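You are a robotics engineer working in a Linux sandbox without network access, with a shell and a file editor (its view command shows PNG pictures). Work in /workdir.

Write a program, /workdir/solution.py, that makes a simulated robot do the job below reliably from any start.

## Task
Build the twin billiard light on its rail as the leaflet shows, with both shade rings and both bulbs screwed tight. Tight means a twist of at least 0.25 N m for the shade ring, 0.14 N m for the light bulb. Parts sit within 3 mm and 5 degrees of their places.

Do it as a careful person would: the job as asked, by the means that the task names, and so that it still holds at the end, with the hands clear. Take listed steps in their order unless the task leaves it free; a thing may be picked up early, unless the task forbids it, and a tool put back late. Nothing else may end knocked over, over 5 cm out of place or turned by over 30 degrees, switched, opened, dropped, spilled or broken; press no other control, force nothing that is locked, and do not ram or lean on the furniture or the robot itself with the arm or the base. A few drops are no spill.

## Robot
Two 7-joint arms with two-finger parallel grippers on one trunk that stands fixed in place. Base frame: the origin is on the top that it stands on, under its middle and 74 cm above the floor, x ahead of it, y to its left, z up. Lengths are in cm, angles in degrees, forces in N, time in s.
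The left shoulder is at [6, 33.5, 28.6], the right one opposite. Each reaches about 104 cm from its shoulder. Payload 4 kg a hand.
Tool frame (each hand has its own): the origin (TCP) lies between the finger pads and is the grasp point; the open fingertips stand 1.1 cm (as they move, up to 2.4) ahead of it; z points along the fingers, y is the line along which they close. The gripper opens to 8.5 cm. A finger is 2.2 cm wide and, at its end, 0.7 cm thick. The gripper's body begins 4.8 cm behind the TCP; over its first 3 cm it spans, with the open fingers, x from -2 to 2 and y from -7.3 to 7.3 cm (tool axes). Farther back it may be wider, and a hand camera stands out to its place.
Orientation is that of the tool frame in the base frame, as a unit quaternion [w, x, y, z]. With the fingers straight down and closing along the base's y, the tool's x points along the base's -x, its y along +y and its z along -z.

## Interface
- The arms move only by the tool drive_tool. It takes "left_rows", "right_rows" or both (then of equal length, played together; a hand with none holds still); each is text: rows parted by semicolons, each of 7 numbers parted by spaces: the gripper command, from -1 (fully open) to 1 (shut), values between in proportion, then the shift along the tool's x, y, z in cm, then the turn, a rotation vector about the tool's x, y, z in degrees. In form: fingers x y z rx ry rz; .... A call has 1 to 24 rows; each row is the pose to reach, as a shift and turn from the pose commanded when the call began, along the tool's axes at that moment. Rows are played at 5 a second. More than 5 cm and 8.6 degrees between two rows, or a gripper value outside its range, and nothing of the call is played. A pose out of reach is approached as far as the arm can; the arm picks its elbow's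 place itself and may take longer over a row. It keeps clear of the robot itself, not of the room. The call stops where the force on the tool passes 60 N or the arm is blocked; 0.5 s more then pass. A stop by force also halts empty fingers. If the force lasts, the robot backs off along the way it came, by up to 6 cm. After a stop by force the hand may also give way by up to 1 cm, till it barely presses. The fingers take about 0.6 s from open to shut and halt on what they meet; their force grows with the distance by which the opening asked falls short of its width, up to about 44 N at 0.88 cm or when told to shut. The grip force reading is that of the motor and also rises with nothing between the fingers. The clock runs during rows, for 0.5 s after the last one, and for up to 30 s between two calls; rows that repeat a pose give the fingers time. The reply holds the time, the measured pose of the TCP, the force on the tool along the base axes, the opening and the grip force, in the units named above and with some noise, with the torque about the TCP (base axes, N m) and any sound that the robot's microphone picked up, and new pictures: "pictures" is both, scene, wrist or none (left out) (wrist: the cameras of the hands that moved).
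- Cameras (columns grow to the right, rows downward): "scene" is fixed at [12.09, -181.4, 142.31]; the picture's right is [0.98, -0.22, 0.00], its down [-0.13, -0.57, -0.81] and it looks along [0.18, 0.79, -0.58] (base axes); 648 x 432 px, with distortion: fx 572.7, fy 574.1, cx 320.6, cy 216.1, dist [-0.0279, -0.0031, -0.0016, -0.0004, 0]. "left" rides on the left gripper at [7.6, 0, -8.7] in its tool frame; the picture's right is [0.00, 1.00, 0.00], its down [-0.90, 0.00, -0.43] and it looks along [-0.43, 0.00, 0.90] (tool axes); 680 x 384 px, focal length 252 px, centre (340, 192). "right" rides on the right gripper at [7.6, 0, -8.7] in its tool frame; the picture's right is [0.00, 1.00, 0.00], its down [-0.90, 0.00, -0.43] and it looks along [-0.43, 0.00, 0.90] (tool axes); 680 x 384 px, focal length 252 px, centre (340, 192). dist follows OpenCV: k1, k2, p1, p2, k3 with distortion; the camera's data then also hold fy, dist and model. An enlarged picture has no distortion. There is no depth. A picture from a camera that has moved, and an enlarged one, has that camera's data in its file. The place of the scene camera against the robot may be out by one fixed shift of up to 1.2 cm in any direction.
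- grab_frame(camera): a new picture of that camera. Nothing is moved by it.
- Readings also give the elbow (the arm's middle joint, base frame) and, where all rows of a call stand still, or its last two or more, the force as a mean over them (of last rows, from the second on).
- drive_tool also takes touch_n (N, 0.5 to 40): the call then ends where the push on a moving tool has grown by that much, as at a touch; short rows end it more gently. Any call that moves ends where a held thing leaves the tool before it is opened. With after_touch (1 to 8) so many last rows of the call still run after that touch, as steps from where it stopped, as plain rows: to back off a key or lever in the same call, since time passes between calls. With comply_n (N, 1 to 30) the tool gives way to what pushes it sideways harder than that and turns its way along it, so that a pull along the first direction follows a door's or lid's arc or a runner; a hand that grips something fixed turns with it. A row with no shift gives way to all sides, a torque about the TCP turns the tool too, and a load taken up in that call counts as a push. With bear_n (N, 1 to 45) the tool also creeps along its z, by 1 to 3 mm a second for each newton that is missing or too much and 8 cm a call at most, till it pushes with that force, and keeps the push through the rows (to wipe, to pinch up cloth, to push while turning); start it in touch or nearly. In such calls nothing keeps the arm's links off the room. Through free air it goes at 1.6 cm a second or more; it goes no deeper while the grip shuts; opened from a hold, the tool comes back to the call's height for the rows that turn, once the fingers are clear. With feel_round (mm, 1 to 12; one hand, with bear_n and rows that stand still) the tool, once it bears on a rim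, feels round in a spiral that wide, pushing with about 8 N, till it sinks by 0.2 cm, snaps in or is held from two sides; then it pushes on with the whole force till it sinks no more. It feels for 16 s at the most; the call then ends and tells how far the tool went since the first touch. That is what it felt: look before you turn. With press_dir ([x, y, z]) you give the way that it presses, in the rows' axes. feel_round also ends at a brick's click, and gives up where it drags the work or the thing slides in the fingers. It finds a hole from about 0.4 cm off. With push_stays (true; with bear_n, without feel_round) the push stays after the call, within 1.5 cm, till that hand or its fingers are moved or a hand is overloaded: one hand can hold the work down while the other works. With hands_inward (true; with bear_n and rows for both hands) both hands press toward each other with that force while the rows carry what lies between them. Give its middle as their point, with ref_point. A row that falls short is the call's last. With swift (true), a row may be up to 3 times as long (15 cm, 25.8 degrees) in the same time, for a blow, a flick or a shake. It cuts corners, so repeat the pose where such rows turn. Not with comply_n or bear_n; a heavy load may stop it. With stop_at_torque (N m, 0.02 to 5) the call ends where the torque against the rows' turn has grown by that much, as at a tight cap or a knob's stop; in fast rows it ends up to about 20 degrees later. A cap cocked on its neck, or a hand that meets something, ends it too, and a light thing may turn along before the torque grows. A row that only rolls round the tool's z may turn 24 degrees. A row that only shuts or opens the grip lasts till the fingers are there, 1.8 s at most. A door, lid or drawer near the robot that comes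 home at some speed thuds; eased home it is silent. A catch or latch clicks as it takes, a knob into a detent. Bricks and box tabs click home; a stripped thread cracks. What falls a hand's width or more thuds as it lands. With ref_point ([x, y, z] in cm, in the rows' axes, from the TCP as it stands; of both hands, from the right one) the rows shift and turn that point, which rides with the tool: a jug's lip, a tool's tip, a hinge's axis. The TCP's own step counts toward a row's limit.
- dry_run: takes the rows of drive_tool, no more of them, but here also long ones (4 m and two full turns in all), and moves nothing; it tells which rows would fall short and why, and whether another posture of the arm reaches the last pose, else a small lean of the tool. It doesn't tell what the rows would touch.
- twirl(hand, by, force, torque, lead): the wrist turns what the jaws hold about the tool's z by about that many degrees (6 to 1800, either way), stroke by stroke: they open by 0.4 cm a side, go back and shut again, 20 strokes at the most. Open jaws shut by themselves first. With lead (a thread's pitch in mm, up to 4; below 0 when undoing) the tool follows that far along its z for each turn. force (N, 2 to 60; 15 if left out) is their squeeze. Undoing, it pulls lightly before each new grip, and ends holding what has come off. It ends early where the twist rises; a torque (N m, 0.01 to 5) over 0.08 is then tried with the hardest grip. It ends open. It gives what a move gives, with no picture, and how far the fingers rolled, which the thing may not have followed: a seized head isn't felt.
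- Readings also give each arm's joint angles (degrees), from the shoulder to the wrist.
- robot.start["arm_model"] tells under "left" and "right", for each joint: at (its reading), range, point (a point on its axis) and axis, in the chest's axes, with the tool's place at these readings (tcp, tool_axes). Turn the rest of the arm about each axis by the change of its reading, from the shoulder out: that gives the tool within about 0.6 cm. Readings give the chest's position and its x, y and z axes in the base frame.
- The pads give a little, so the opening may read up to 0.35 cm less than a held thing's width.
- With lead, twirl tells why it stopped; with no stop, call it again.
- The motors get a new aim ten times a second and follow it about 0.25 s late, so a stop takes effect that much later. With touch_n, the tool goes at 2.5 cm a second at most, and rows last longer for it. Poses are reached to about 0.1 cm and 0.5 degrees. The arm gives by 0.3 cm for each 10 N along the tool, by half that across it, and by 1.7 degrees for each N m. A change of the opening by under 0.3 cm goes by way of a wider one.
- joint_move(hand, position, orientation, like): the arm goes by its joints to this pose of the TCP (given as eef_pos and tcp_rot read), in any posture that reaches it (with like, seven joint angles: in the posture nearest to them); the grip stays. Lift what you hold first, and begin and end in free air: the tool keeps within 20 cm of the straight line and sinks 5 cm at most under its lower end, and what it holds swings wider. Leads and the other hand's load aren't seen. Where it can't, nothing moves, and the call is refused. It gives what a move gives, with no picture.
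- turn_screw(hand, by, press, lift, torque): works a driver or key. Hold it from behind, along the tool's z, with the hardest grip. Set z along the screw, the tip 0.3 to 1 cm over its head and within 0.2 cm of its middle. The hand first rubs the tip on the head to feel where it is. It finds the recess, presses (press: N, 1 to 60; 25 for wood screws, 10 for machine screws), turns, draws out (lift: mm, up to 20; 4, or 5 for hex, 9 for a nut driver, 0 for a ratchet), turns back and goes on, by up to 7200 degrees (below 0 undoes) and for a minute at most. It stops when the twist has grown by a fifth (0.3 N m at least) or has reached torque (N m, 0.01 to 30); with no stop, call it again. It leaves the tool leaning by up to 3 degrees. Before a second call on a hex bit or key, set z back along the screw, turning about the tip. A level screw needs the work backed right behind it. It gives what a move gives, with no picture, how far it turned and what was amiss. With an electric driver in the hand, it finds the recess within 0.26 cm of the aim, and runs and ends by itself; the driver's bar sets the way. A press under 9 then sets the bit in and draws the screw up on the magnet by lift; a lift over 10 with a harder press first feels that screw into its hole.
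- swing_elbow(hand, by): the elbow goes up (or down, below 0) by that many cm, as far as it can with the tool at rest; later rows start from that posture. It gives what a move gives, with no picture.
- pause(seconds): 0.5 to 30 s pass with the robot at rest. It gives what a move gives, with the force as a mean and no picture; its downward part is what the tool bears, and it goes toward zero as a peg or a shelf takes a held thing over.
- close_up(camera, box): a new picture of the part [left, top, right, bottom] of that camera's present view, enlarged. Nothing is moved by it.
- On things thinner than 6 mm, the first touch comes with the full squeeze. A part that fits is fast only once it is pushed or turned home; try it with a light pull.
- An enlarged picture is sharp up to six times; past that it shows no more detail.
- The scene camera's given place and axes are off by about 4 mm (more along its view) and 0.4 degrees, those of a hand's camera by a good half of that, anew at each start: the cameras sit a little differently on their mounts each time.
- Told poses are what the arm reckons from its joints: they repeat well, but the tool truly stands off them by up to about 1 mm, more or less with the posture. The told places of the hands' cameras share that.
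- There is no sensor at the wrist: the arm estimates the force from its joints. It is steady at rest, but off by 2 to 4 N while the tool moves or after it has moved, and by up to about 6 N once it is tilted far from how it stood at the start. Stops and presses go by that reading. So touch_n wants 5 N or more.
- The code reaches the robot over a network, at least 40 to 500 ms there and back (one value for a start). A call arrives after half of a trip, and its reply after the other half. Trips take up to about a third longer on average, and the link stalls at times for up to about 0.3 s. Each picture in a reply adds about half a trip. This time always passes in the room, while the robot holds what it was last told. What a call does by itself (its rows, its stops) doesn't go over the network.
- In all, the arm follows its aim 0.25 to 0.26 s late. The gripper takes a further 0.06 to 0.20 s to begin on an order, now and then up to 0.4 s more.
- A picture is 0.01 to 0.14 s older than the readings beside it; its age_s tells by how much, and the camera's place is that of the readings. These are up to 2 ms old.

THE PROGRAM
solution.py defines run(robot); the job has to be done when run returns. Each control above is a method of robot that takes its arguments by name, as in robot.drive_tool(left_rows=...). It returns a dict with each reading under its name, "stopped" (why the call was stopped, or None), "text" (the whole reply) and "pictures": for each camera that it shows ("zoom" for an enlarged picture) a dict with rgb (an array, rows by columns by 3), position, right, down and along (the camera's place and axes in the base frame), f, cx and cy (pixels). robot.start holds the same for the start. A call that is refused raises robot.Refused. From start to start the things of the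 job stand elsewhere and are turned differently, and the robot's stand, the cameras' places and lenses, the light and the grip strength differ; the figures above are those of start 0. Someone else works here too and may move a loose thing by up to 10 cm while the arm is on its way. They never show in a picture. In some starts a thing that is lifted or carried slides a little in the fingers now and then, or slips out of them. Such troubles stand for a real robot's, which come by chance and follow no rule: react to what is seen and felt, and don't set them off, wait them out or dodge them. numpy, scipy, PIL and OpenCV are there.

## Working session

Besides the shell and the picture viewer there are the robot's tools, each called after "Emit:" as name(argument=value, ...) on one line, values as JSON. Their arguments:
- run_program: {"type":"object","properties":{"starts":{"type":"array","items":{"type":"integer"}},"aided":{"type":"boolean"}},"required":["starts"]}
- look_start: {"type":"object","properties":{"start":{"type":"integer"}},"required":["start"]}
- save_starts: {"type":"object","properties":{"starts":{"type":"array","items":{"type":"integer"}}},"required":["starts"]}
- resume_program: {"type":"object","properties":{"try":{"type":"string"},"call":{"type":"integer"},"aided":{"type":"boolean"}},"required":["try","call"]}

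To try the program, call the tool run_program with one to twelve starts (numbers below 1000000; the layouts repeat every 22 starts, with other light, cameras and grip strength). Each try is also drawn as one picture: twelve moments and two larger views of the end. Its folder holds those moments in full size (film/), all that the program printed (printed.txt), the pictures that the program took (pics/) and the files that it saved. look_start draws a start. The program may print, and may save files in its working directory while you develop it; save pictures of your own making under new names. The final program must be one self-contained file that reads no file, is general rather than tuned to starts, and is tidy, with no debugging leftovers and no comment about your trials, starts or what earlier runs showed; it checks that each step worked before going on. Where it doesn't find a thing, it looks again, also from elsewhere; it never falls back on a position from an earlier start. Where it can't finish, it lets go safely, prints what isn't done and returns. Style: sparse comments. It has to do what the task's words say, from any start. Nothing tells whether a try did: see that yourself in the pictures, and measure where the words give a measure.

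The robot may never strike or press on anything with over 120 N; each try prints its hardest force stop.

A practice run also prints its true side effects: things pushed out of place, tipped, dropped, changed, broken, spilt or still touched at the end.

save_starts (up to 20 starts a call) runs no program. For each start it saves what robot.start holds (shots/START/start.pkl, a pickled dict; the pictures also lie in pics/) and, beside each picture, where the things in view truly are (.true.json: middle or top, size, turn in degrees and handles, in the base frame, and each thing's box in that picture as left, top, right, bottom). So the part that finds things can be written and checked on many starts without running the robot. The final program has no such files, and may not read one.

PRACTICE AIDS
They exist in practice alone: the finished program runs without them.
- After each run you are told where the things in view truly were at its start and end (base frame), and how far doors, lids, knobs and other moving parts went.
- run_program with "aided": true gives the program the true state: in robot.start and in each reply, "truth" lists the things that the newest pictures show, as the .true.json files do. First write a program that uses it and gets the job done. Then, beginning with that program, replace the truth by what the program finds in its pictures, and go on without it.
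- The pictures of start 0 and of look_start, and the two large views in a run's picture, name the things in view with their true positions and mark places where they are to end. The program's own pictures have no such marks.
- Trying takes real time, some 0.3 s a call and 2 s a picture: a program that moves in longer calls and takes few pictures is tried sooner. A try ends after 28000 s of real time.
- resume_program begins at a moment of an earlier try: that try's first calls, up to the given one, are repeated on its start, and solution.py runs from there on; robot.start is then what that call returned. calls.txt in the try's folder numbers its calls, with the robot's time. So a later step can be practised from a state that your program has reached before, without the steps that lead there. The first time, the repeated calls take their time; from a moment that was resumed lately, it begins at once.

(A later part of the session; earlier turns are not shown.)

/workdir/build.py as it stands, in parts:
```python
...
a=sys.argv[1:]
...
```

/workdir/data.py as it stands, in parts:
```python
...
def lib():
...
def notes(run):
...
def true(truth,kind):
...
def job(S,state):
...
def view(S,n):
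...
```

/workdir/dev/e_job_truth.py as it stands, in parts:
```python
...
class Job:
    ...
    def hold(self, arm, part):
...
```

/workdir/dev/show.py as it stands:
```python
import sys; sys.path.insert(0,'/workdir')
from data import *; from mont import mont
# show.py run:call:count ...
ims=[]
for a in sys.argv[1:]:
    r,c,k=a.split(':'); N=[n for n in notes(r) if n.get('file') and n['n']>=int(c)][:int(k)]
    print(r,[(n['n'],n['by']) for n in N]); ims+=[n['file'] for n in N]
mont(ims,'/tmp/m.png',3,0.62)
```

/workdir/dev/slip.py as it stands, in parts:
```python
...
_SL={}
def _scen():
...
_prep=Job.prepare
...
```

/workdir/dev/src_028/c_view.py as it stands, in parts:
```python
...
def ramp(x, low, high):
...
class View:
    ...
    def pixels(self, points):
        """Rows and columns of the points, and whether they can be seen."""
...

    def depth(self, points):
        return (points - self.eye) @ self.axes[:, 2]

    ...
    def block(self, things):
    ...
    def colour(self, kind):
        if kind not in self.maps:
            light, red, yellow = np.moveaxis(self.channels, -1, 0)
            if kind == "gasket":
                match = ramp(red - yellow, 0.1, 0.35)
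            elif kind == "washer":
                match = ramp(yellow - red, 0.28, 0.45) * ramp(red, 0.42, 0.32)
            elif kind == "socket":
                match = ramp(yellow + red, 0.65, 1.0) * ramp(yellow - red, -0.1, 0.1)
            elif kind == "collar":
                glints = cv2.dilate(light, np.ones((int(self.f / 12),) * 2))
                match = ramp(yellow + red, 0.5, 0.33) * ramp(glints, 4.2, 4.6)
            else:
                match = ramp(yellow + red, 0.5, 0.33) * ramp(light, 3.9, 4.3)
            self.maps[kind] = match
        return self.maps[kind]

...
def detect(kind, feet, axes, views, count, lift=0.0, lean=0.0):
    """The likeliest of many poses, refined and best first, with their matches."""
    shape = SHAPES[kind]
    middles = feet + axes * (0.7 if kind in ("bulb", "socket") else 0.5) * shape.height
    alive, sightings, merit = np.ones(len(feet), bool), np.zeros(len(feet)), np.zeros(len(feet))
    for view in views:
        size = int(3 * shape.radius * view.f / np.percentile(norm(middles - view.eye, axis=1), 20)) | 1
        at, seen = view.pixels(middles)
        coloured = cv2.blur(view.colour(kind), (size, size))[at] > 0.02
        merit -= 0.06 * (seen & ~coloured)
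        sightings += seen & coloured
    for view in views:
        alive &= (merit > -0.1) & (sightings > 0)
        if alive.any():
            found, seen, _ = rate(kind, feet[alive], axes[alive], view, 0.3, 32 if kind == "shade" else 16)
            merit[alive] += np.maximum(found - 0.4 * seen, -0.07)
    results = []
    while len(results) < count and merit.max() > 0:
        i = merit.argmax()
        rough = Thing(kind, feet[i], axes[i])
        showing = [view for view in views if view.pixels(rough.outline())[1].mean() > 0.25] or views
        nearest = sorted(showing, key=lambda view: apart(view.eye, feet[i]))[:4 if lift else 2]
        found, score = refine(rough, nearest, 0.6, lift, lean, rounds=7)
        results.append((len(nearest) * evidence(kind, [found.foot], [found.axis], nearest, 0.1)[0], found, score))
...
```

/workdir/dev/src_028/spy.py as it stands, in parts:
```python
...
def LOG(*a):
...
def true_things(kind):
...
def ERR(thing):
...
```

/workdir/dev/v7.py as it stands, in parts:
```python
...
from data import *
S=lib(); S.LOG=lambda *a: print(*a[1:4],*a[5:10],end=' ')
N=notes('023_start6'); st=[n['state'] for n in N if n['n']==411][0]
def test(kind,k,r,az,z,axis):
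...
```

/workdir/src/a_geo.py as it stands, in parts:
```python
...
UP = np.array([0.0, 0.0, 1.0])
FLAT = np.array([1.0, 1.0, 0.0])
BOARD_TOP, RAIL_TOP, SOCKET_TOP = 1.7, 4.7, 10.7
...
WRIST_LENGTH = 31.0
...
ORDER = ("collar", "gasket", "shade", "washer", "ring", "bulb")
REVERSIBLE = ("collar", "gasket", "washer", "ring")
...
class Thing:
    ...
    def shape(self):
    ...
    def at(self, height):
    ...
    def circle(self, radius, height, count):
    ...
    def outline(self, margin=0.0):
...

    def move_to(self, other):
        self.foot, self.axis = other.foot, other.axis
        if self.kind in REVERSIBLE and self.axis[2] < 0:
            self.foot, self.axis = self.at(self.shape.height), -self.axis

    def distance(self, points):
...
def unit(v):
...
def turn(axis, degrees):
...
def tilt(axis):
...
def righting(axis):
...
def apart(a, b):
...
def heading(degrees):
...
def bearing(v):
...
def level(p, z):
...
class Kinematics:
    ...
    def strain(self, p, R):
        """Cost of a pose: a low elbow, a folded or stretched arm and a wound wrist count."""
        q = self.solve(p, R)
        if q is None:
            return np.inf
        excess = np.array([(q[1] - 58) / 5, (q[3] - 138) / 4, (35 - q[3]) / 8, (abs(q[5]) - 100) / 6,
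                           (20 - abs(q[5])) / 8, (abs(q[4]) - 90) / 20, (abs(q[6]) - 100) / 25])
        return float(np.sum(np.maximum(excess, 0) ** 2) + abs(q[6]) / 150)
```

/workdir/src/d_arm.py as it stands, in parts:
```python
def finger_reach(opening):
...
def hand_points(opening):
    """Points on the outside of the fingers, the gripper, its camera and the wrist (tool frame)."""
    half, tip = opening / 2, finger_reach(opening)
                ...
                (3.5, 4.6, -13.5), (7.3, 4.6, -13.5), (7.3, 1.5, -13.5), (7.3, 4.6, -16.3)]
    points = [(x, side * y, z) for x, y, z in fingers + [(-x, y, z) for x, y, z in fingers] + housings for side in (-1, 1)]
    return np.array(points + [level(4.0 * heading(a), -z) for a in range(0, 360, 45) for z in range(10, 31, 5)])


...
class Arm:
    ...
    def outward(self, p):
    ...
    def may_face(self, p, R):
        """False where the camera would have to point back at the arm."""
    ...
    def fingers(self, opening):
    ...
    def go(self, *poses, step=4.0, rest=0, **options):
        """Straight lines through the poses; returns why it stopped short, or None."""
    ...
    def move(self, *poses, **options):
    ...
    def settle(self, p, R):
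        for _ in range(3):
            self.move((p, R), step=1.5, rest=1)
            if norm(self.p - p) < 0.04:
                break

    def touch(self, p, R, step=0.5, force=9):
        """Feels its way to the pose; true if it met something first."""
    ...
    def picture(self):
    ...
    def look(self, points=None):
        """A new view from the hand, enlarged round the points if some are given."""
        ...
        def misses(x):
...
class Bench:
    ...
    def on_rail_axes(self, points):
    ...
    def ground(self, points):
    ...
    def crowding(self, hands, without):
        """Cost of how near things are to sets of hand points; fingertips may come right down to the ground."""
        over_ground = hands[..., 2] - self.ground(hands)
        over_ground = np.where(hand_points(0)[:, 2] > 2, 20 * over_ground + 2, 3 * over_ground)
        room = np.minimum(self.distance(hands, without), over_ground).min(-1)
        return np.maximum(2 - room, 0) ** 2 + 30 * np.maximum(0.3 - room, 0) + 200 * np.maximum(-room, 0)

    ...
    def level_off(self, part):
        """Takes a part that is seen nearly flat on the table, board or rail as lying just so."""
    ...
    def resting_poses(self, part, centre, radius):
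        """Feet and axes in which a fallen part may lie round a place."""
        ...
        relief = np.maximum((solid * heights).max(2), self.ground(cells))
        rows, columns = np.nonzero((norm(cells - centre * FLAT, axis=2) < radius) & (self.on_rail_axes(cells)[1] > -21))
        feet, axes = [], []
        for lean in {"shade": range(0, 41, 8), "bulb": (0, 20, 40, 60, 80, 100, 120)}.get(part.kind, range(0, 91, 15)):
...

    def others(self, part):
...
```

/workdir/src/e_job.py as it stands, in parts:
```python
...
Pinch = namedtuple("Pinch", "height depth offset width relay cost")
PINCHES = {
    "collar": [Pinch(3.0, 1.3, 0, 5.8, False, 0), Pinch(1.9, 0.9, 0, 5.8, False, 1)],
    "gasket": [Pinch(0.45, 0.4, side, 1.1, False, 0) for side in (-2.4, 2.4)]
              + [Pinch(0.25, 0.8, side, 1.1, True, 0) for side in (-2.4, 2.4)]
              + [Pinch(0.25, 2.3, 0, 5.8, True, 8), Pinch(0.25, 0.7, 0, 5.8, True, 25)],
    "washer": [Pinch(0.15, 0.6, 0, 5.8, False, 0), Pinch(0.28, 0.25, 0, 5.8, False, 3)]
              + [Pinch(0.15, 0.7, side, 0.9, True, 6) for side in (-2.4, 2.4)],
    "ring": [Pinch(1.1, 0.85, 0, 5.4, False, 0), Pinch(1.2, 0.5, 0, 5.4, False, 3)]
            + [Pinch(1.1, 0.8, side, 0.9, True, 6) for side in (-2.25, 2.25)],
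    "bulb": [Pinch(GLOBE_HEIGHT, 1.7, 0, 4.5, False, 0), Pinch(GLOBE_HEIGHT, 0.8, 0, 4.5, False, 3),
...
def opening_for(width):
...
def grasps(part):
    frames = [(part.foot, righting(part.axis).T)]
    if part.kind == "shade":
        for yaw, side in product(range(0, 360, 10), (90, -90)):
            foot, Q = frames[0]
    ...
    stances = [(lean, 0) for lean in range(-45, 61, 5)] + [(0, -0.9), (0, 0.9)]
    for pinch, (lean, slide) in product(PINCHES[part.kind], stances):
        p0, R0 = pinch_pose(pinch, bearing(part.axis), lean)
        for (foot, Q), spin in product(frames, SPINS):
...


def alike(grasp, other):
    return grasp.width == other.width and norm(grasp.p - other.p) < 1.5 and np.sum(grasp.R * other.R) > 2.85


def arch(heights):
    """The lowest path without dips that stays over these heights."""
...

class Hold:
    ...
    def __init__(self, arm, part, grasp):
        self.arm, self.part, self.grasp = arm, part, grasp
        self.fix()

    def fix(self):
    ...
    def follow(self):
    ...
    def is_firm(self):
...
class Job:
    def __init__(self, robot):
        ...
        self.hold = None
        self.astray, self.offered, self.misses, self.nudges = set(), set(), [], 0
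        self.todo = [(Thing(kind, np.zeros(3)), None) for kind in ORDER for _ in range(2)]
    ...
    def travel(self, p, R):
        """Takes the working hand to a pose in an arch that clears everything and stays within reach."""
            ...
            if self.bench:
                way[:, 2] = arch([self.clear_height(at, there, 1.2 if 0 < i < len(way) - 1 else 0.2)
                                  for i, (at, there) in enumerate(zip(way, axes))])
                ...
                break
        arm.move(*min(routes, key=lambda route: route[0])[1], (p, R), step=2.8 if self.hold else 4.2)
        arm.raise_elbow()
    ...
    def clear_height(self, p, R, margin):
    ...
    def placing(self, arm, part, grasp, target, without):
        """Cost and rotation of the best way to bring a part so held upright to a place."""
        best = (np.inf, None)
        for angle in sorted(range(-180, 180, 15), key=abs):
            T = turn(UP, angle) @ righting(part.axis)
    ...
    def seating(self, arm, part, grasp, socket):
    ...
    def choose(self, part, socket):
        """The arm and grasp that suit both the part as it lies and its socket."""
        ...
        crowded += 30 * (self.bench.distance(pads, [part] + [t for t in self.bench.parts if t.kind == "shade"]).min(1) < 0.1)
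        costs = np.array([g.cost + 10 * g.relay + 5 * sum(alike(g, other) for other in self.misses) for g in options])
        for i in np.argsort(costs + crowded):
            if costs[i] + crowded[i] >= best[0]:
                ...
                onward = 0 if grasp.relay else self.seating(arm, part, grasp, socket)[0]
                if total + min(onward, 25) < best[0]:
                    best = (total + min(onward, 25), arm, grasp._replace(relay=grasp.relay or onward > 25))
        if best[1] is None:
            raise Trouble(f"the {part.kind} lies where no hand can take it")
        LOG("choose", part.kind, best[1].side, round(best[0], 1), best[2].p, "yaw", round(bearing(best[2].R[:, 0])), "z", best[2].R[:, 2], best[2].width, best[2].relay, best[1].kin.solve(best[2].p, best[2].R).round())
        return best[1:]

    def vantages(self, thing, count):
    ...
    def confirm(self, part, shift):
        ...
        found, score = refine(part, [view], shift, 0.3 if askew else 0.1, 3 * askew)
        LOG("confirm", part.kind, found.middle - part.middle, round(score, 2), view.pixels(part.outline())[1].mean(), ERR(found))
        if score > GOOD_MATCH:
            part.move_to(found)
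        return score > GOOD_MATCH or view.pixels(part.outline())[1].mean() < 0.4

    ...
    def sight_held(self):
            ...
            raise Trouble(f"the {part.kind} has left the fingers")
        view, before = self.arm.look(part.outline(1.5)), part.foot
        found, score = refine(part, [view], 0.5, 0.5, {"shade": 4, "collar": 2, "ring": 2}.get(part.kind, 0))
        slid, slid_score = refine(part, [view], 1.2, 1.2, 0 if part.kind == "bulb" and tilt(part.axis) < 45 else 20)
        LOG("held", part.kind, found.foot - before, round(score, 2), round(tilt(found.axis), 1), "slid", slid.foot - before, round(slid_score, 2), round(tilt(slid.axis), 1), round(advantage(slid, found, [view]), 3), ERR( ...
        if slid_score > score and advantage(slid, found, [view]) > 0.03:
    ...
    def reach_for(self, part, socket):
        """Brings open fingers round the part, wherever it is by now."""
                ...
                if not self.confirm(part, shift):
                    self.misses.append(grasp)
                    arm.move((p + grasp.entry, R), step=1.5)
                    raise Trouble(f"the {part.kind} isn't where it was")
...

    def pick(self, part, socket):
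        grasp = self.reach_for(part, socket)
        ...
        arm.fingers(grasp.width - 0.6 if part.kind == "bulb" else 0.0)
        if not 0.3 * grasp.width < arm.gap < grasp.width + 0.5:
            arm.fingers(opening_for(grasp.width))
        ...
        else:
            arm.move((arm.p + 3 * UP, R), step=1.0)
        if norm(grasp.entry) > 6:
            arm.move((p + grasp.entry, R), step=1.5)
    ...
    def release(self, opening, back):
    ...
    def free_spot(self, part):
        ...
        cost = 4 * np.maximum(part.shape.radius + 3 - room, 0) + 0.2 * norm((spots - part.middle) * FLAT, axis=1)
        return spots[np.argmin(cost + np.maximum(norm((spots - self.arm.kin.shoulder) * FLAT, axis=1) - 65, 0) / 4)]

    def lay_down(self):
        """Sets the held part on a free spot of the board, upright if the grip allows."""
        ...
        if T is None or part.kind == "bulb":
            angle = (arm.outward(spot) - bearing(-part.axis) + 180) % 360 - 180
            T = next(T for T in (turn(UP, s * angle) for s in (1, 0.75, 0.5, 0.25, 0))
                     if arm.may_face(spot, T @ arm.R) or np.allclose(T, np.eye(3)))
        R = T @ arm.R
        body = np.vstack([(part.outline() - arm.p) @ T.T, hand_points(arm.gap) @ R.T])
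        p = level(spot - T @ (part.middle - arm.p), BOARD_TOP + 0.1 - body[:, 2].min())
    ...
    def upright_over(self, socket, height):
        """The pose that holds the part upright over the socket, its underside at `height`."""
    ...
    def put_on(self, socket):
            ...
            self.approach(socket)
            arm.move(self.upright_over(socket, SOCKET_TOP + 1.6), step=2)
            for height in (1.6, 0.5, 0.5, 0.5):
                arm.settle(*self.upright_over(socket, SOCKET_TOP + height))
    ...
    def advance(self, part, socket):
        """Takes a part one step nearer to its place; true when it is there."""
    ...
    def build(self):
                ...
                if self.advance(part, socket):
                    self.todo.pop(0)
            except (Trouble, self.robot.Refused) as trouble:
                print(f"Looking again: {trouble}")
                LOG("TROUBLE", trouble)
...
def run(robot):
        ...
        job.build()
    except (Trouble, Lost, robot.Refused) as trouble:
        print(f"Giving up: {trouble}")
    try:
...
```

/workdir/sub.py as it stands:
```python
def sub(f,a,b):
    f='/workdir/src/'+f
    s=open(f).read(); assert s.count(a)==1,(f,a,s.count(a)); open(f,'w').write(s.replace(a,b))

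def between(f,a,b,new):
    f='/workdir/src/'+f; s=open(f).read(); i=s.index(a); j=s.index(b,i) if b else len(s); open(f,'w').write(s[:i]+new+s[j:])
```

View /tmp/m.png

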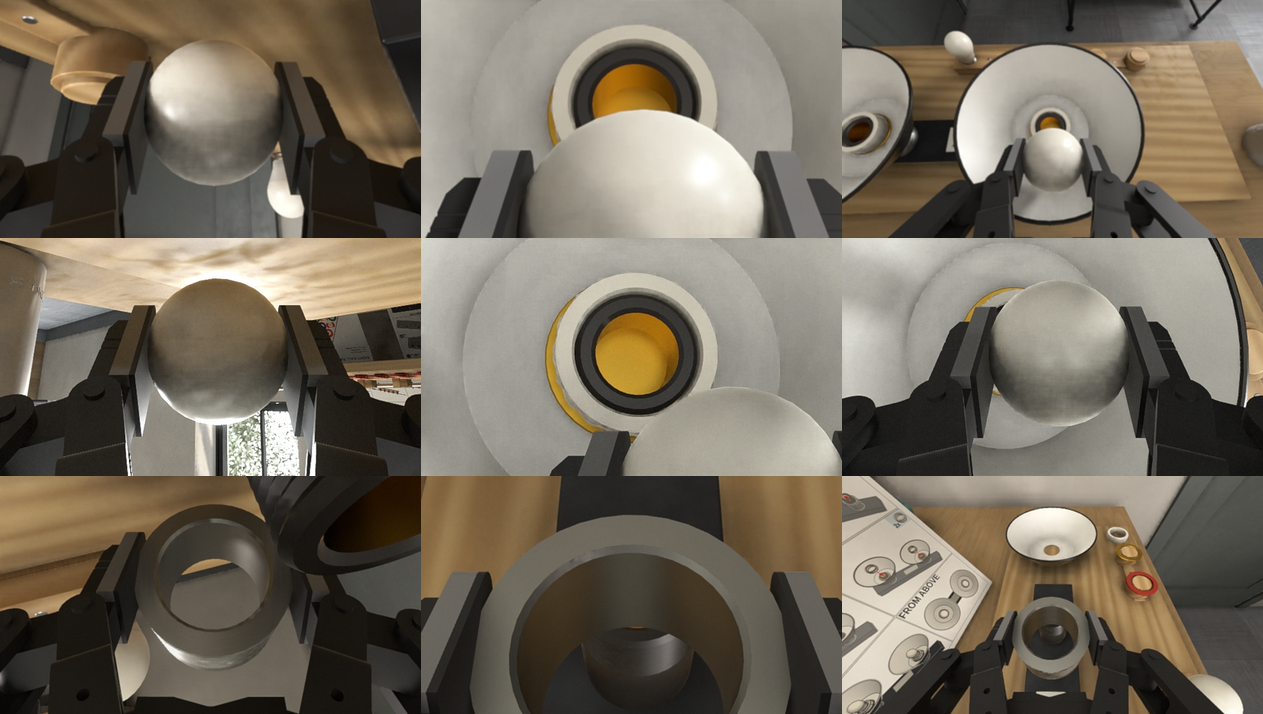

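```bash
cd /workdir; cat > /tmp/t1.py <<'E'
import sys; sys.path.insert(0,'/workdir')
from data import *
S=lib()
N=notes('028_start4')
for n in N:
  if n['n'] in (726,730,770):
    print(n['n'],n['p'],n['R'][:,2],n['R'][:,0],n['R'][:,1], true(n['truth'],'shade'))
    sh=S.Thing('shade',np.array([37.85,-4.61,9.0]))
    rim=(sh.circle(10.1,6,90)-n['p'])@n['R']
    print(rim[(rim[:,2]<-4)&(abs(rim[:,1])<8)][::2].round(1).tolist())
E
python /tmp/t1.py; W=200 ./lg 028_start4 " 722 t" 1 10 | grep -v "^held"
```

```text
726 [39.06 -5.5  18.68] [-0.74  0.53 -0.42] [ 0.36 -0.21 -0.91] [-0.57 -0.82 -0.04] [(array([37.9, -4.5, 12. ]), 0), (array([55.5, 13.2, 12. ]), 0)]
[[5.6, 6.9, -4.0], [6.0, 5.8, -4.8], [6.3, 4.5, -5.4], [6.6, 3.2, -5.9], [6.8, 1.9, -6.2], [6.9, 0.5, -6.3], [6.9, -0.9, -6.2], [6.9, -2.3, -6.0], [6.7, -3.7, -5.6], [6.5, -4.9, -5.0], [6.2, -6.1, -4.3]]
730 [38.96 -5.39 17.64] [-0.74  0.53 -0.42] [ 0.37 -0.21 -0.91] [-0.57 -0.82 -0.04] [(array([37.9, -4.5, 12. ]), 0), (array([55.5, 13.2, 12. ]), 0)]
[[4.5, 7.4, -4.1], [4.9, 6.3, -5.0], [5.3, 5.2, -5.7], [5.6, 3.9, -6.2], [5.8, 2.6, -6.6], [6.0, 1.2, -6.8], [6.1, -0.2, -6.8], [6.1, -1.6, -6.7], [6.0, -3.0, -6.3], [5.8, -4.3, -5.8], [5.5, -5.5, -5.2], [5.2, -6.6, -4.4]]
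770 [38.14 -4.62 18.19] [-0.77  0.49 -0.41] [ 0.35 -0.22 -0.91] [-0.53 -0.85 -0.  ] [(array([39.2, -5.8, 12.4]), 10), (array([56.8, 11.9, 12.4]), 10)]
[[5.5, 7.7, -4.5], [5.9, 6.7, -5.4], [6.3, 5.6, -6.2], [6.6, 4.4, -6.8], [6.8, 3.1, -7.3], [6.9, 1.7, -7.6], [7.0, 0.3, -7.7], [6.9, -1.1, -7.6], [6.8, -2.5, -7.3], [6.6, -3.8, -6.9], [6.4, -5.1, -6.3], [6.0, -6.2, -5.6], [5.6, -7.3, -4.7]]
socket [0.05 -0.05 -0. ] 0.97
 722 t1793 r [39.09 -5.54 18.69] q [8 55 -4 79 -40 98 -32] F [-1 -2 -1] g 4.43 15.3 ('bulb', (38.1, -4.8, 16.0), 1) IN [1.95 0.08 2.23]
 723 t1794 r [39.05 -5.39 18.58] q [9 54 -4 79 -40 97 -31] F [0 -2 -1] g 4.43 15.6 ('bulb', (38.1, -4.6, 15.9), 0) IN [1.92 0.02 2.24]
 724 t1795 r [39.06 -5.51 18.7 ] q [8 54 -4 79 -40 98 -31] F [0 -2 -1] g 4.43 15.4 ('bulb', (38.1, -4.8, 16.0), 0) IN [1.95 0.09 2.21]
 725 t1796 r [39.06 -5.5 18.68] q [9 54 -4 79 -40 98 -32] F [0 -2 -1] g 4.43 15.1 
 727 t1798 r [38.96 -5.43 17.64] q [9 56 -4 79 -40 97 -31] F [-1 -2 0] g 4.43 15.0 ('bulb', (38.0, -4.7, 15.0), 0) IN [1.91 0.07 2.18]
 728 t1800 r [39.08 -5.43 17.62] q [9 56 -4 79 -40 97 -31] F [0 -2 1] g 4.43 14.6 ('bulb', (38.1, -4.7, 15.0), 0) IN [1.89 0.08 2.19]
 729 t1801 r [38.96 -5.39 17.64] q [9 55 -4 79 -40 97 -31] F [0 -1 0] g 4.43 15.2 
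TROUBLE the bulb doesn't show in the fingers
 731 t1807 r [35.54 -21.4 8.11] q [-24 29 -29 138 -40 14 62] F [1 0 -1] g 4.43 15.5 ('bulb', (37.5, -19.9, 6.5), 80) IN [1.92 0.12 2.23]
```

```bash
cd /workdir; W=250 ./lg 028_start4 " 767 t" 8 0 | grep -v "^held"; python dev/show.py 028_start4:762:3
```

```text
 759 t1908 r [35.59 -20.78 4.41] q [21 29 1 144 18 -8 -10] F [0 0 -1] g 5.64 0.1 
 760 t1909 r [35.57 -20.8 4.29] q [21 29 2 144 18 -9 -10] F [0 0 0] g 5.64 0.0 
 761 t1910 r [35.58 -20.8 4.3 ] q [21 29 1 144 19 -9 -10] F [0 1 -1] g 4.4 17.0 
 762 t1911 r [35.66 -20.9 7.37] q [16 22 -6 143 19 0 -12] F [0 0 -1] g 4.4 16.9 ('bulb', (37.5, -19.9, 6.6), 80) IN [1.82 -0.01 1.29]
 764 t1919 r [34.87 -6.49 20.57] q [8 45 -20 83 -20 90 -40] F [-1 -1 -1] g 4.4 16.8 ('bulb', (35.1, -6.5, 18.3), 16) IN [1.85 -0.01 1.34]
 765 t1921 r [34.49 -2.56 19.2 ] q [4 54 -21 84 -32 88 -42] F [-2 -1 5] g 4.4 16.4 ('bulb', (34.2, -2.4, 17.0), 0) IN [1.85 0.02 1.24]
socket [-0.23 0.34 -0. ] 0.83
 767 t1923 r [38.05 -4.63 18.13] q [3 58 -20 78 -31 93 -42] F [-4 -2 6] g 4.4 16.8 ('collar', (38.5, -5.2, 7.1), 10) ('shade', (39.2, -5.8, 12.4), 10) ('washer', (38.9, -5.5, 9.8), 170) IN [1.86 -0.01 1.3 ]
028_start4 [(763, 'sight_held'), (766, 'sight_socket'), (770, 'sight_held')]
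```

View /tmp/m.png

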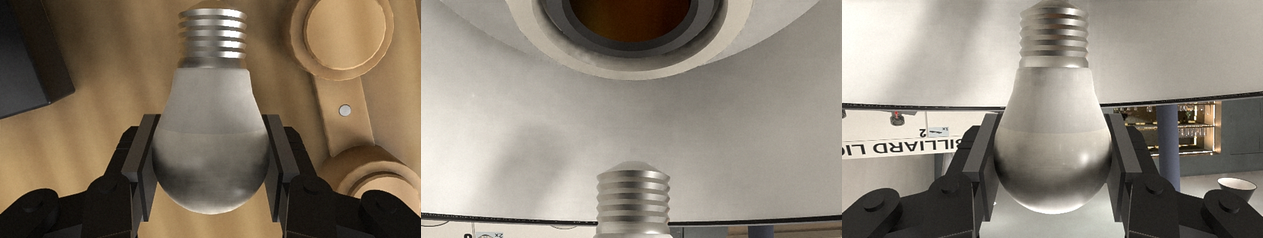

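```bash
cd /workdir; cat > /tmp/ed.py <<'E'
import sys; sys.path.insert(0,'/workdir')
from sub import *
sub('a_geo.py','''    def move_to(self, other):
        self.foot, self.axis = other.foot, other.axis
        if self.kind in REVERSIBLE and self.axis[2] < 0:
            self.foot, self.axis = self.at(self.shape.height), -self.axis
''','''    def facing(self, side):
        """The same thing with its axis toward that side, where either end may be the top."""
        if self.kind in REVERSIBLE and self.axis @ side < 0:
            return Thing(self.kind, self.at(self.shape.height), -self.axis)
        return self

    def move_to(self, other, side=UP):
        other = other.facing(side)
        self.foot, self.axis = other.foot, other.axis
''')
sub('a_geo.py','''        """Cost of a pose: a low elbow, a folded or stretched arm and a wound wrist count."""
''','''        """Cost of a pose: a low elbow, a folded or stretched arm, a wound wrist and the other shoulder count."""
''')
sub('a_geo.py','''        excess = np.array([(q[1] - 58) / 5, (q[3] - 138) / 4, (35 - q[3]) / 8, (abs(q[5]) - 100) / 6,
                           (20 - abs(q[5])) / 8, (abs(q[4]) - 90) / 20, (abs(q[6]) - 100) / 25])
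''','''        across = apart(p - WRIST_LENGTH * R[:, 2], self.shoulder * [1, -1, 1])
        excess = np.array([(q[1] - 58) / 5, (q[3] - 138) / 4, (35 - q[3]) / 8, (abs(q[5]) - 100) / 6,
                           (20 - abs(q[5])) / 8, (abs(q[4]) - 90) / 20, (abs(q[6]) - 100) / 25, (22 - across) / 2.5])
''')
sub('d_arm.py','''    points = [(x, side * y, z) for x, y, z in fingers + [(-x, y, z) for x, y, z in fingers] + housings for side in (-1, 1)]
    return np.array(points + [level(4.0 * heading(a), -z) for a in range(0, 360, 45) for z in range(10, 31, 5)])
''','''    fingers += [(-x, y, z) for x, y, z in fingers]
    core = [(x, 0, z) for x in (-4.2, -3, 3, 4.5, 6, 7.7) for z in (-8.4, -11)]
    wrist = [level(4.0 * heading(a), -z) for a in range(0, 360, 45) for z in range(10, 31, 5)]
    return np.array([(x, side * y, z) for x, y, z in fingers + housings for side in (-1, 1)] + core + wrist)
''')
sub('d_arm.py','"""Points on the outside of the fingers,','"""Points of the fingers,')
sub('d_arm.py','''            self.move((p, R), step=1.5, rest=1)
            if norm(self.p - p) < 0.04:
''','''            if self.go((p, R), step=1.5, rest=1, touch_n=10) or norm(self.p - p) < 0.04:
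''')
sub('d_arm.py','''        rows, columns = np.nonzero((norm(cells - centre * FLAT, axis=2) < radius) & (self.on_rail_axes(cells)[1] > -21))
''','''        before_leaflet = self.on_rail_axes(cells)[1] > min(-21, self.on_rail_axes(centre)[1] - 1)
        rows, columns = np.nonzero(before_leaflet & (norm(cells - centre * FLAT, axis=2) < radius))
''')
sub('c_view.py','''                match = ramp(yellow - red, 0.28, 0.45) * ramp(red, 0.42, 0.32)
''','''                brass = ramp(yellow - red, 0.28, 0.45) * ramp(red, 0.42, 0.32)
                glare = ramp(light, 5.25, 5.4) * cv2.dilate(brass, np.ones((int(self.f / 12),) * 2))
                match = np.maximum(brass, 0.7 * glare)
''')
f='e_job.py'
sub(f,'''    "washer": [Pinch(0.15, 0.6, 0, 5.8, False, 0), Pinch(0.28, 0.25, 0, 5.8, False, 3)]
              + [Pinch(0.15, 0.7, side, 0.9, True, 6) for side in (-2.4, 2.4)],
''','''    "washer": [Pinch(0.15, 0.6, 0, 5.8, False, 0)] + [Pinch(0.15, 0.7, side, 1.1, True, 0) for side in (-2.35, 2.35)],
''')
sub(f,'''[Pinch(1.1, 0.8, side, 0.9, True, 6) for''','''[Pinch(1.1, 0.8, side, 0.9, True, 3) for''')
sub(f,'''SPINS = ''','''FLAT_WASHER_PINCH = Pinch(0.28, 0.25, 0, 5.8, False, 3)
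SPINS = ''')
sub(f,'''    for pinch, (lean, slide) in product(PINCHES[part.kind], stances):
''','''    pinches = PINCHES[part.kind] + [FLAT_WASHER_PINCH] * (part.kind == "washer" and tilt(part.axis) < 10)
    for pinch, (lean, slide) in product(pinches, stances):
''')
between(f,'def alike(','def arch(','''def likeness(grasp, other):
    near = norm(grasp.p - other.p) < 1.5 and np.sum(grasp.R * other.R) > 2.85
    return (grasp.width == other.width) * (1.0 if near else 0.4)


''')
sub(f,'''        self.arm, self.part, self.grasp = arm, part, grasp
''','''        self.arm, self.part, self.grasp = arm, part, grasp
        part.move_to(part, -arm.R[:, 2])
''')
sub(f,'self.astray, self.offered, self.misses, self.nudges','self.astray, self.offered, self.tried, self.nudges')
sub(f,'1.2 if 0 < i < len(way) - 1 else 0.2)','0.2 + min(i, len(way) - 1 - i, 2))')
sub(f,'''        best = (np.inf, None)
        for angle''','''        best, held = (np.inf, None), part.facing(-grasp.R[:, 2])
        for angle''')
sub(f,'''righting(part.axis)
            p, R, cost = target + T @ (grasp.p - part.foot), T @ grasp.R, abs(angle) / 300
            if cost < best[0] and arm.may_face(p, R):''','''righting(held.axis)
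            p, R, cost = target + T @ (grasp.p - held.foot), T @ grasp.R, abs(angle) / 300
            if cost < best[0] and arm.may_face(p, R) and R[2, 0] > -0.7:''')
sub(f,'''        costs = np.array([g.cost + 10 * g.relay + 5 * sum(alike(g, other) for other in self.misses) for g in options])
''','''        costs = np.array([g.cost + 10 * g.relay + 7 * sum(likeness(g, old) for old in self.tried[-4:]) for g in options])
''')
sub(f,'''                if total + min(onward, 25) < best[0]:
                    best = (total + min(onward, 25), arm, grasp._replace(relay=grasp.relay or onward > 25))
''','''                if total + min(onward, 15) < best[0]:
                    best = (total + min(onward, 15), arm, grasp._replace(relay=grasp.relay or onward > 15))
''')
sub(f,'''        return best[1:]
''','''        self.tried.append(best[2])
        return best[1:]
''')
sub(f,'''                    self.misses.append(grasp)
                    arm.move''','''                    arm.move''')
sub(f,'''                self.misses.append(grasp)
                arm.move''','''                arm.move''')
sub(f,'''            self.misses.append(grasp)
''','')
sub(f,'''                    self.todo.pop(0)
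''','''                    self.todo.pop(0)
                    self.tried.clear()
''')
sub(f,'''        view, before = self.arm.look(part.outline(1.5)), part.foot
''','''        view, before = self.arm.look(part.outline(1.5)), part.foot
        if view.share(part) > 2 * view.block(self.bench.others(part)).share(part):
            return 0.0
''')
sub(f,"view.pixels(part.outline())[1].mean(), ERR","view.share(part), ERR")
sub(f,"view.pixels(part.outline())[1].mean() < 0.4","view.share(part) < 0.4")
sub('c_view.py',"view.pixels(rough.outline())[1].mean() > 0.25","view.share(rough) > 0.25")
sub('c_view.py','''    def depth(self''','''    def share(self, thing):
        """How much of a thing is in sight."""
        return self.pixels(thing.outline())[1].mean()

    def depth(self''')
sub(f,'''        return spots[np.argmin(cost + np.maximum(norm((spots - self.arm.kin.shoulder) * FLAT, axis=1) - 65, 0) / 4)]
''','''        reach = norm((spots - self.arm.kin.shoulder) * FLAT, axis=1)
        return spots[np.argmin(cost + np.maximum(abs(reach - 55) - 10, 0) / 4)]
''')
between(f,"            angle = (arm.outward(spot) - bearing(-part.axis)","        R = T @ arm.R\n        body","""            # Crosswise to the arm, a lying part is easiest to take from its end.
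            T = turn(UP, arm.outward(spot) - 90 - bearing(part.axis))
""")
sub(f,'''        for _ in range(3):
            aimed = socket.foot
            self.travel(level(aimed, SOCKET_TOP + 2.5) - 4.5 * unit(R[:, 0] * FLAT) - R @ hold.foot, R)
''','''        back = (4.5 + 12 * max(R[2, 0] - 0.5, 0)) * unit(R[:, 0] * FLAT)
        for _ in range(3):
            aimed = socket.foot
            p = level(aimed, SOCKET_TOP + 2.5) - back - R @ hold.foot
            self.travel(level(p, self.clear_height(p, R, 0.5)), R)
''')
sub(f,'''            arm.move(self.upright_over(socket, SOCKET_TOP + 1.6), step=2)
''','''            self.travel(*self.upright_over(socket, SOCKET_TOP + 1.6))
''')
sub(f,'''            arm.move((arm.p + 3 * UP, R), step=1.0)
        if norm''','''            arm.go((arm.p + 3 * UP, R), step=1.0)
        if norm''')
sub(f,'''    except (Trouble, Lost, robot.Refused) as trouble:
        print(f"Giving''','''    except Exception as trouble:
        print(f"Giving''')
E
python /tmp/ed.py; grep -n "misses" src/e_job.py; python dev/v7.py wbr; grep -h "choose gasket" runs/027_start1[12]/log.txt | cut -c1-70; cat dev/v10.py
```

```text
0 0 washer right 18.9 yaw 0 z [ 0.68 -0.   -0.73] 5.8 gcost 3.2 room 0.13 0s
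0 0 bulb right 21.3 yaw 52 z [ 0.14 -0.31 -0.94] 4.5 gcost 5.0 room 0.2 0s
0 0 ring right 5.1 yaw 0 z [-0.03  0.   -1.  ] 5.4 gcost 1.6 room 0.32 0s
0 130 washer right 17.3 yaw 130 z [-0.44  0.52 -0.73] 5.8 gcost 3.2 room 0.13 0s
0 130 bulb right 21.5 yaw 2 z [ 0.15  0.31 -0.94] 4.5 gcost 5.0 room 0.2 0s
0 130 ring right 5.3 yaw -50 z [-0.35  0.42 -0.84] 5.4 gcost 1.9 room 0.36 1s
1 240 washer left 16.0 yaw -120 z [-0.34 -0.59 -0.73] 5.8 gcost 3.2 room 0.13 0s
1 240 bulb left 22.4 yaw -68 z [-0.34  0.04 -0.94] 4.5 gcost 5.0 room 0.2 0s
1 240 ring left 5.3 yaw 60 z [-0.27 -0.47 -0.84] 5.4 gcost 1.9 room 0.36 1s
1 20 washer left 15.7 yaw 20 z [ 0.64  0.23 -0.73] 5.8 gcost 3.2 room 0.13 0s
1 20 bulb left 21.8 yaw 72 z [ 0.24 -0.25 -0.94] 4.5 gcost 5.0 room 0.2 0s
1 20 ring left 5.2 yaw 20 z [-0.03 -0.01 -1.  ] 5.4 gcost 1.6 room 0.32 1s
choose gasket right 18.6 [ 42.9  -23.72   4.05] yaw 15 z [ 0.  0. -1.]
choose gasket right 0.3 [ 43.03 -16.8    4.17] yaw 60 z [ 0.  0. -1.] 
choose gasket left 20.9 [74.59  8.16  4.27] yaw -15 z [ 0.25 -0.07 -0.
choose gasket left 0.3 [65.26  7.83  4.17] yaw -30 z [ 0.  0. -1.] 1.1
choose gasket right 18.6 [ 42.95 -23.77   4.05] yaw 15 z [ 0.  0. -1.]
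choose gasket right 0.3 [ 43.04 -16.77   4.17] yaw 60 z [ 0.  0. -1.] 
choose gasket left 20.9 [74.62  8.33  4.27] yaw -15 z [ 0.25 -0.07 -0.
choose gasket left 0.3 [65.22  7.76  4.17] yaw -30 z [ 0.  0. -1.] 1.1
# offline: all 'closer' verifications of a kind, redone with the current code
import sys,re; sys.path.insert(0,'/workdir')
from data import *
S=lib(); kind=sys.argv[1]
for run in sys.argv[2:]:
    N=notes(run); L=open(f'/workdir/runs/{run}/log.txt').read().split('\n'); last=0; k=None; done=[]
    for l in L:
        if l.startswith('  '): last=int(l.split()[0])
        if l.startswith('search'): k=l.split()[1]
        if l.startswith('closer') and k==kind:
            mid,ax=[np.array(x.split(),float) for x in re.findall(r'\[([^\]]*)\]',l)[:2]]
            if any(np.linalg.norm(mid-d)<1 for d in done): continue
            done.append(mid)
            M=[n for n in N if n.get('file') and n['by'] in('look_round','<listcomp>') and n['n']<=last+1][-3:]
            j=job(S,M[0]['state']); part=j.todo[0][0]
            V=[view(S,n).block(j.bench.others(part)) for n in M]
            t=S.Thing(kind,np.zeros(3),S.unit(ax)); t.foot=mid-t.middle
            f,s=S.refine(t,V,0.6,0.6,15)
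            T=[x for n in M for x in true(n['truth'],kind)]; c=f.at(f.shape.height/2)
            e=min(T,key=lambda x:np.linalg.norm(x[0]-c)) if T else (c+99,0)
            old=l.split(']')[2].split()[0]
            print(run,last,mid,'old',old,'new %.2f'%s,('ERR %s tilt %.0f/%d'%(c-e[0],S.tilt(f.axis),e[1])) if np.linalg.norm(c-e[0])<2.5 else 'false')
```

```bash
cd /workdir; python - <<'E'
import sys; sys.path.insert(0,'/workdir')
from sub import *
sub('e_job.py',"np.maximum(abs(reach - 55) - 10, 0) / 4)]","np.maximum(40 - reach, 0) + np.maximum(reach - 65, 0) / 4)]")
E
cat > /tmp/t2.py <<'E'
import sys; sys.argv=['','']
exec(open('/workdir/dev/v7.py').read().replace("end=' ')\n    except","S.hand_points(S.opening_for(g.width))[b.distance(g.p+S.hand_points(S.opening_for(g.width))@g.R.T,[part]).argmin()],(part.middle-g.p)@g.R,g.relay,end=' ')\n    except"))
P=S.PINCHES['washer']
for pp in (P[:1],P[1:],[p._replace(depth=0.5) for p in P[1:]]):
  S.PINCHES['washer']=pp
  for k,az in ((0,0),(0,130),(1,240),(1,20)): test('washer',k,4.6,az,10.6,(-0.45,0,0.89))
E
python /tmp/t2.py
```

```text
0 0 washer right 19.0 yaw 0 z [ 0.67 -0.   -0.75] 5.8 gcost 3.1 room 0.11 [ 1.1  -4.2   1.71] [-0.   -0.    1.67] False 0s
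0 130 washer right 17.7 yaw 130 z [-0.43  0.51 -0.75] 5.8 gcost 3.1 room 0.11 [ 1.1  -4.2   1.71] [-0.    0.    1.67] False 0s
1 240 washer left 16.6 yaw -120 z [-0.33 -0.58 -0.75] 5.8 gcost 3.1 room 0.11 [ 1.1  -4.2   1.71] [0.   0.   1.67] False 0s
1 20 washer left 16.0 yaw 20 z [ 0.63  0.23 -0.75] 5.8 gcost 3.1 room 0.11 [ 1.1  -4.2   1.71] [-0.    0.    1.67] False 0s
0 0 washer right 23.3 yaw 27 z [ 0.08 -0.21 -0.97] 1.1 gcost 2.1 room 0.06 [ 1.1  -1.85  2.42] [0.27 2.35 2.03] True 0s
0 130 washer right 23.5 yaw -23 z [ 0.11  0.2  -0.97] 1.1 gcost 2.1 room 0.06 [-1.1   1.85  2.42] [-0.27 -2.35  2.03] True 0s
1 240 washer left 23.5 yaw 33 z [ 0.14 -0.18 -0.97] 1.1 gcost 2.1 room 0.06 [-1.1  -1.85  2.42] [-0.27  2.35  2.03] True 0s
1 20 washer left 23.3 yaw -7 z [ 0.01  0.23 -0.97] 1.1 gcost 2.1 room 0.06 [1.1  1.85 2.42] [ 0.27 -2.35  2.03] True 0s
0 0 washer right 20.1 yaw 27 z [ 0.08 -0.21 -0.97] 1.1 gcost 2.7 room 0.17 [ 1.1  -1.85  2.42] [0.51 2.35 2.14] True 0s
0 130 washer right 20.3 yaw -23 z [ 0.11  0.2  -0.97] 1.1 gcost 2.7 room 0.17 [-1.1   1.85  2.42] [-0.51 -2.35  2.14] True 0s
1 240 washer left 20.2 yaw 33 z [ 0.14 -0.18 -0.97] 1.1 gcost 2.7 room 0.17 [-1.1  -1.85  2.42] [-0.51  2.35  2.14] True 0s
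1 20 washer left 20.1 yaw -7 z [ 0.01  0.23 -0.97] 1.1 gcost 2.7 room 0.17 [1.1  1.85 2.42] [ 0.51 -2.35  2.14] True 0s
```

```bash
cd /workdir; python - <<'E'
import sys; sys.path.insert(0,'/workdir')
from sub import *
sub('d_arm.py','''        over_ground = hands[..., 2] - self.ground(hands)
        over_ground = np.where(hand_points(0)[:, 2] > 2, 20 * over_ground + 2, 3 * over_ground)
        room = np.minimum(self.distance(hands, without), over_ground).min(-1)
''','''        over_ground, ahead = hands[..., 2] - self.ground(hands), hand_points(0)[:, 2]
        over_ground = np.where(ahead > 2, 20 * over_ground + 2, 3 * over_ground)
        room = np.minimum(self.distance(hands, without) - 0.5 * (ahead < -4), over_ground).min(-1)
''')
between('e_job.py','    def pick(self','        if not 0.3 * grasp.width','''    def shut_on(self, part, grasp):
        arm, p, R = self.arm, grasp.p, grasp.R
        tips = p[2] + (hand_points(grasp.width) @ R[2]).min()
        arm.settle(p, R)
        if tilt(part.axis) < 0.01 and 0 < tips - part.foot[2] < 0.1:
            # The fingertips grow longer as they shut and should then just graze the ground.
            longer = (finger_reach(arm.gap) - finger_reach(grasp.width)) * R[2, 2]
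            grounded = arm.touch(p - UP, R, step=0.1, force=7)
            arm.move((level(p, arm.p[2] + longer - 0.05) if grounded else p, R), rest=1)
        arm.fingers(grasp.width - 0.6 if part.kind == "bulb" else 0.0)

    def pick(self, part, socket):
        grasp = self.reach_for(part, socket)
        arm, p, R = self.arm, grasp.p, grasp.R
        self.shut_on(part, grasp)
''')
E
cat > dev/lab.py <<'E'
# practice only: trials of washer picks
_V={}
_g0=grasps
def grasps(part):
    for g in _g0(part):
        if 'lean' in _V and abs(tilt(-g.R[:,2])-_V['lean'])>1: continue
        yield g
_shut0=Job.shut_on
def _shut(self,part,grasp):
    c=_V.get('close')
    if not c: return _shut0(self,part,grasp)
    arm,p,R=self.arm,grasp.p,grasp.R
    arm.settle(p,R)
    if c=='two': arm.fingers(grasp.width+0.35)
    if 'lean' in _V:
        longer=(finger_reach(arm.gap)-finger_reach(grasp.width))*R[2,2]
        grounded=arm.touch(p-UP,R,step=0.1,force=7)
        arm.move((level(p,arm.p[2]+longer+_V['dz']) if grounded else p,R),rest=1)
    arm.fingers(0.0 if c=='full' else grasp.width-0.5)
Job.shut_on=_shut
def _truth(self,part,socket):
    c,tl=min(true_things('washer'),key=lambda t:apart(t[0],part.middle)); tl=min(tl,180-tl)
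    part.axis=turn(np.cross(UP,(socket.foot-c)*FLAT),tl)@UP; part.foot=c-0.15*part.axis; self.bench.level_off(part)
    return tl
def _trial(self,part,socket):
    self.tried.clear()
    try:
        self.pick(part,socket); arm=self.arm
        arm.move((arm.p+2*UP,arm.R),(arm.p,arm.R),step=2)
        ok=self.hold.is_firm(); why=ERR(self.hold.follow())
    except Trouble as e: ok,why=False,e
    LOG('LAB',dict(_V),ok,why)
    if not ok:
        self.hold=None; self.arm.touch(self.arm.p+4*UP,self.arm.R,step=1.0)
    return ok
_build0=Job.build
def _build(self):
    s=_scen()
    if s[0] not in('flat','inshade'): return _build0(self)
    _prep(self); socket=self.bench.sockets[s[1]]; rng=_SL['rng']
    mine={p.kind:p for p,k in self.todo if k is socket}; part=mine['washer']
    if s[0]=='inshade':
        for k in ORDER[:3]:
            for i in range(6):
                if self.advance(mine[k],socket): break
            self.todo=[t for t in self.todo if t[0] is not mine[k]]
    self.pick(part,socket)
    if s[0]=='flat':
        spot=np.array([(44,-16,0),(70,14,0)][s[1]],float)
        Job.free_spot=lambda self,part: spot
        V=[dict(lean=l,close=c,dz=dz) for l in(0,5,15,30) for c in('full','gentle','two') for dz in(-0.12,0.0)]
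        for i in rng.permutation(len(V)):
            if self.hold: self.lay_down()
            self.arm.picture(); _truth(self,part,socket); _V.update(V[i]); _trial(self,part,socket)
    else:
        P=PINCHES['washer']; K=dict(dia=P[:1],wall=P[1:],wall5=[p._replace(depth=0.5) for p in P[1:]])
        V=[dict(pinch=k,close=c) for k in K for c in('full','gentle')]*2
        for i in rng.permutation(len(V)):
            if self.hold:
                arm=self.arm; R=righting(self.hold.follow().axis)@arm.R
                d=heading(rng.uniform(0,360)) if not _V else turn(UP,rng.uniform(-30,30))@unit((part.foot-socket.foot)*FLAT)
                p=level(socket.foot+5.0*d,13.0)-R@self.hold.foot
                self.travel(level(p,self.clear_height(p,R,0.1)),R); self.release(opening_for(self.hold.grasp.width),4*UP)
            self.robot.pause(seconds=1); self.arm.picture(); LOG('tilt',_truth(self,part,socket),apart(part.middle,socket.foot))
            _V.update(V[i]); PINCHES['washer']=K[_V['pinch']]; _trial(self,part,socket)
Job.build=_build
E
cat > /tmp/plan.py <<'E'
SEED=300; TIMES=3
PLAN=[('flat',0),('flat',1),('flat',0),('flat',1),('inshade',0),('inshade',1),('inshade',0),('inshade',1),('collar',),('collar',),('collar',),('collar',)]
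E
python build.py /tmp/plan.py dev/slip.py dev/lab.py
cat > dev/v11.py <<'E'
# offline: the choices of an undisturbed run, with the current code
import sys; sys.path.insert(0,'/workdir')
from data import *
S=lib(); S.LOG=lambda *a: print(*a[1:11])
for n,st in pickle.load(open('/workdir/runs/027_start12/states.pkl','rb')).items():
    j=job(S,st); p,s=j.todo[0]
    if S.apart(p.foot,s.foot)>1:
        arm,g=j.choose(p,s); print('    onward',round(j.seating(arm,p,g,s)[0],1))
E
python dev/v11.py | paste - - | sed 's/  */ /g'; grep choose runs/027_start12/log.txt | sed 's/  */ /g' | cut -c8-75
```

```text
collar left 1.5 [68.18 1.88 5.56] yaw 0 z [ 0.17 0. -0.98] 5.8 False	 onward 0.1
collar right 0.1 [ 49.28 -17.34 5.4 ] yaw 30 z [ 0. 0. -1.] 5.8 False	 onward 0.1
gasket right 18.6 [ 42.95 -23.77 4.05] yaw 15 z [ 0. 0. -1.] 5.8 True	 onward 0.1
gasket right 0.3 [ 43.04 -16.77 4.17] yaw 60 z [ 0. 0. -1.] 1.1 False	 onward 0.1
gasket left 20.9 [74.62 8.33 4.27] yaw -15 z [ 0.25 -0.07 -0.97] 5.8 True	 onward 0.1
gasket left 0.3 [65.22 7.76 4.17] yaw -30 z [ 0. 0. -1.] 1.1 False	 onward 0.0
shade left 1.6 [62.58 26.42 6.45] yaw -70 z [ 0.57 0.21 -0.79] 0.27 False	 onward 0.2
shade right 0.9 [ 26.14 -27.89 6.45] yaw 30 z [-0.3 0.53 -0.79] 0.27 False	 onward 0.3
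washer right 2.1 [ 36.46 -30.07 5.65] yaw 15 z [ 0. 0. -1.] 5.8 False	 onward 1.5
washer left 5.8 [80.65 14.76 5.91] yaw -15 z [ 0.33 -0.09 -0.94] 5.8 False	 onward 1.7
ring left 6.9 [86.88 21.23 4.29] yaw -15 z [ 0.48 -0.13 -0.87] 5.4 False	 onward 0.8
ring right 0.8 [ 30.21 -36.5 4.1 ] yaw 0 z [-0.09 0. -1. ] 5.4 False	 onward 0.2
bulb right 0.1 [ 55.83 -10.61 8.15] yaw 30 z [ 0. 0. -1.] 4.5 False	 onward 0.1
bulb left 0.6 [61.5 -4.88 8.24] yaw -30 z [ 0.08 -0.04 -1. ] 4.5 False	 onward 0.1
collar left 1.5 [68.18 1.88 5.56] yaw 0 z [ 0.17 0. -0.98] 5.8 False
collar right 0.1 [ 49.28 -17.34 5.4 ] yaw 30 z [ 0. 0. -1.] 5.8 Fals
gasket right 18.6 [ 42.95 -23.77 4.05] yaw 15 z [ 0. 0. -1.] 5.8 Tru
gasket right 0.3 [ 43.04 -16.77 4.17] yaw 60 z [ 0. 0. -1.] 1.1 Fals
gasket left 20.9 [74.62 8.33 4.27] yaw -15 z [ 0.25 -0.07 -0.97] 5.8
gasket left 0.3 [65.22 7.76 4.17] yaw -30 z [ 0. 0. -1.] 1.1 False [
shade left 1.6 [62.58 26.42 6.45] yaw -70 z [ 0.57 0.21 -0.79] 0.27 
shade right 0.9 [ 26.14 -27.89 6.45] yaw 30 z [-0.3 0.53 -0.79] 0.27
washer right 2.1 [ 36.46 -30.07 5.65] yaw 15 z [ 0. 0. -1.] 5.8 Fals
washer left 5.8 [80.65 14.76 5.91] yaw -15 z [ 0.33 -0.09 -0.94] 5.8
ring left 6.9 [86.88 21.23 4.29] yaw -15 z [ 0.48 -0.13 -0.87] 5.4 F
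ring right 0.8 [ 30.21 -36.5 4.1 ] yaw 0 z [-0.09 0. -1. ] 5.4 False
bulb right 0.1 [ 55.83 -10.61 8.15] yaw 30 z [ 0. 0. -1.] 4.5 False 
bulb left 0.6 [61.5 -4.88 8.24] yaw -30 z [ 0.08 -0.04 -1. ] 4.5 Fal
```

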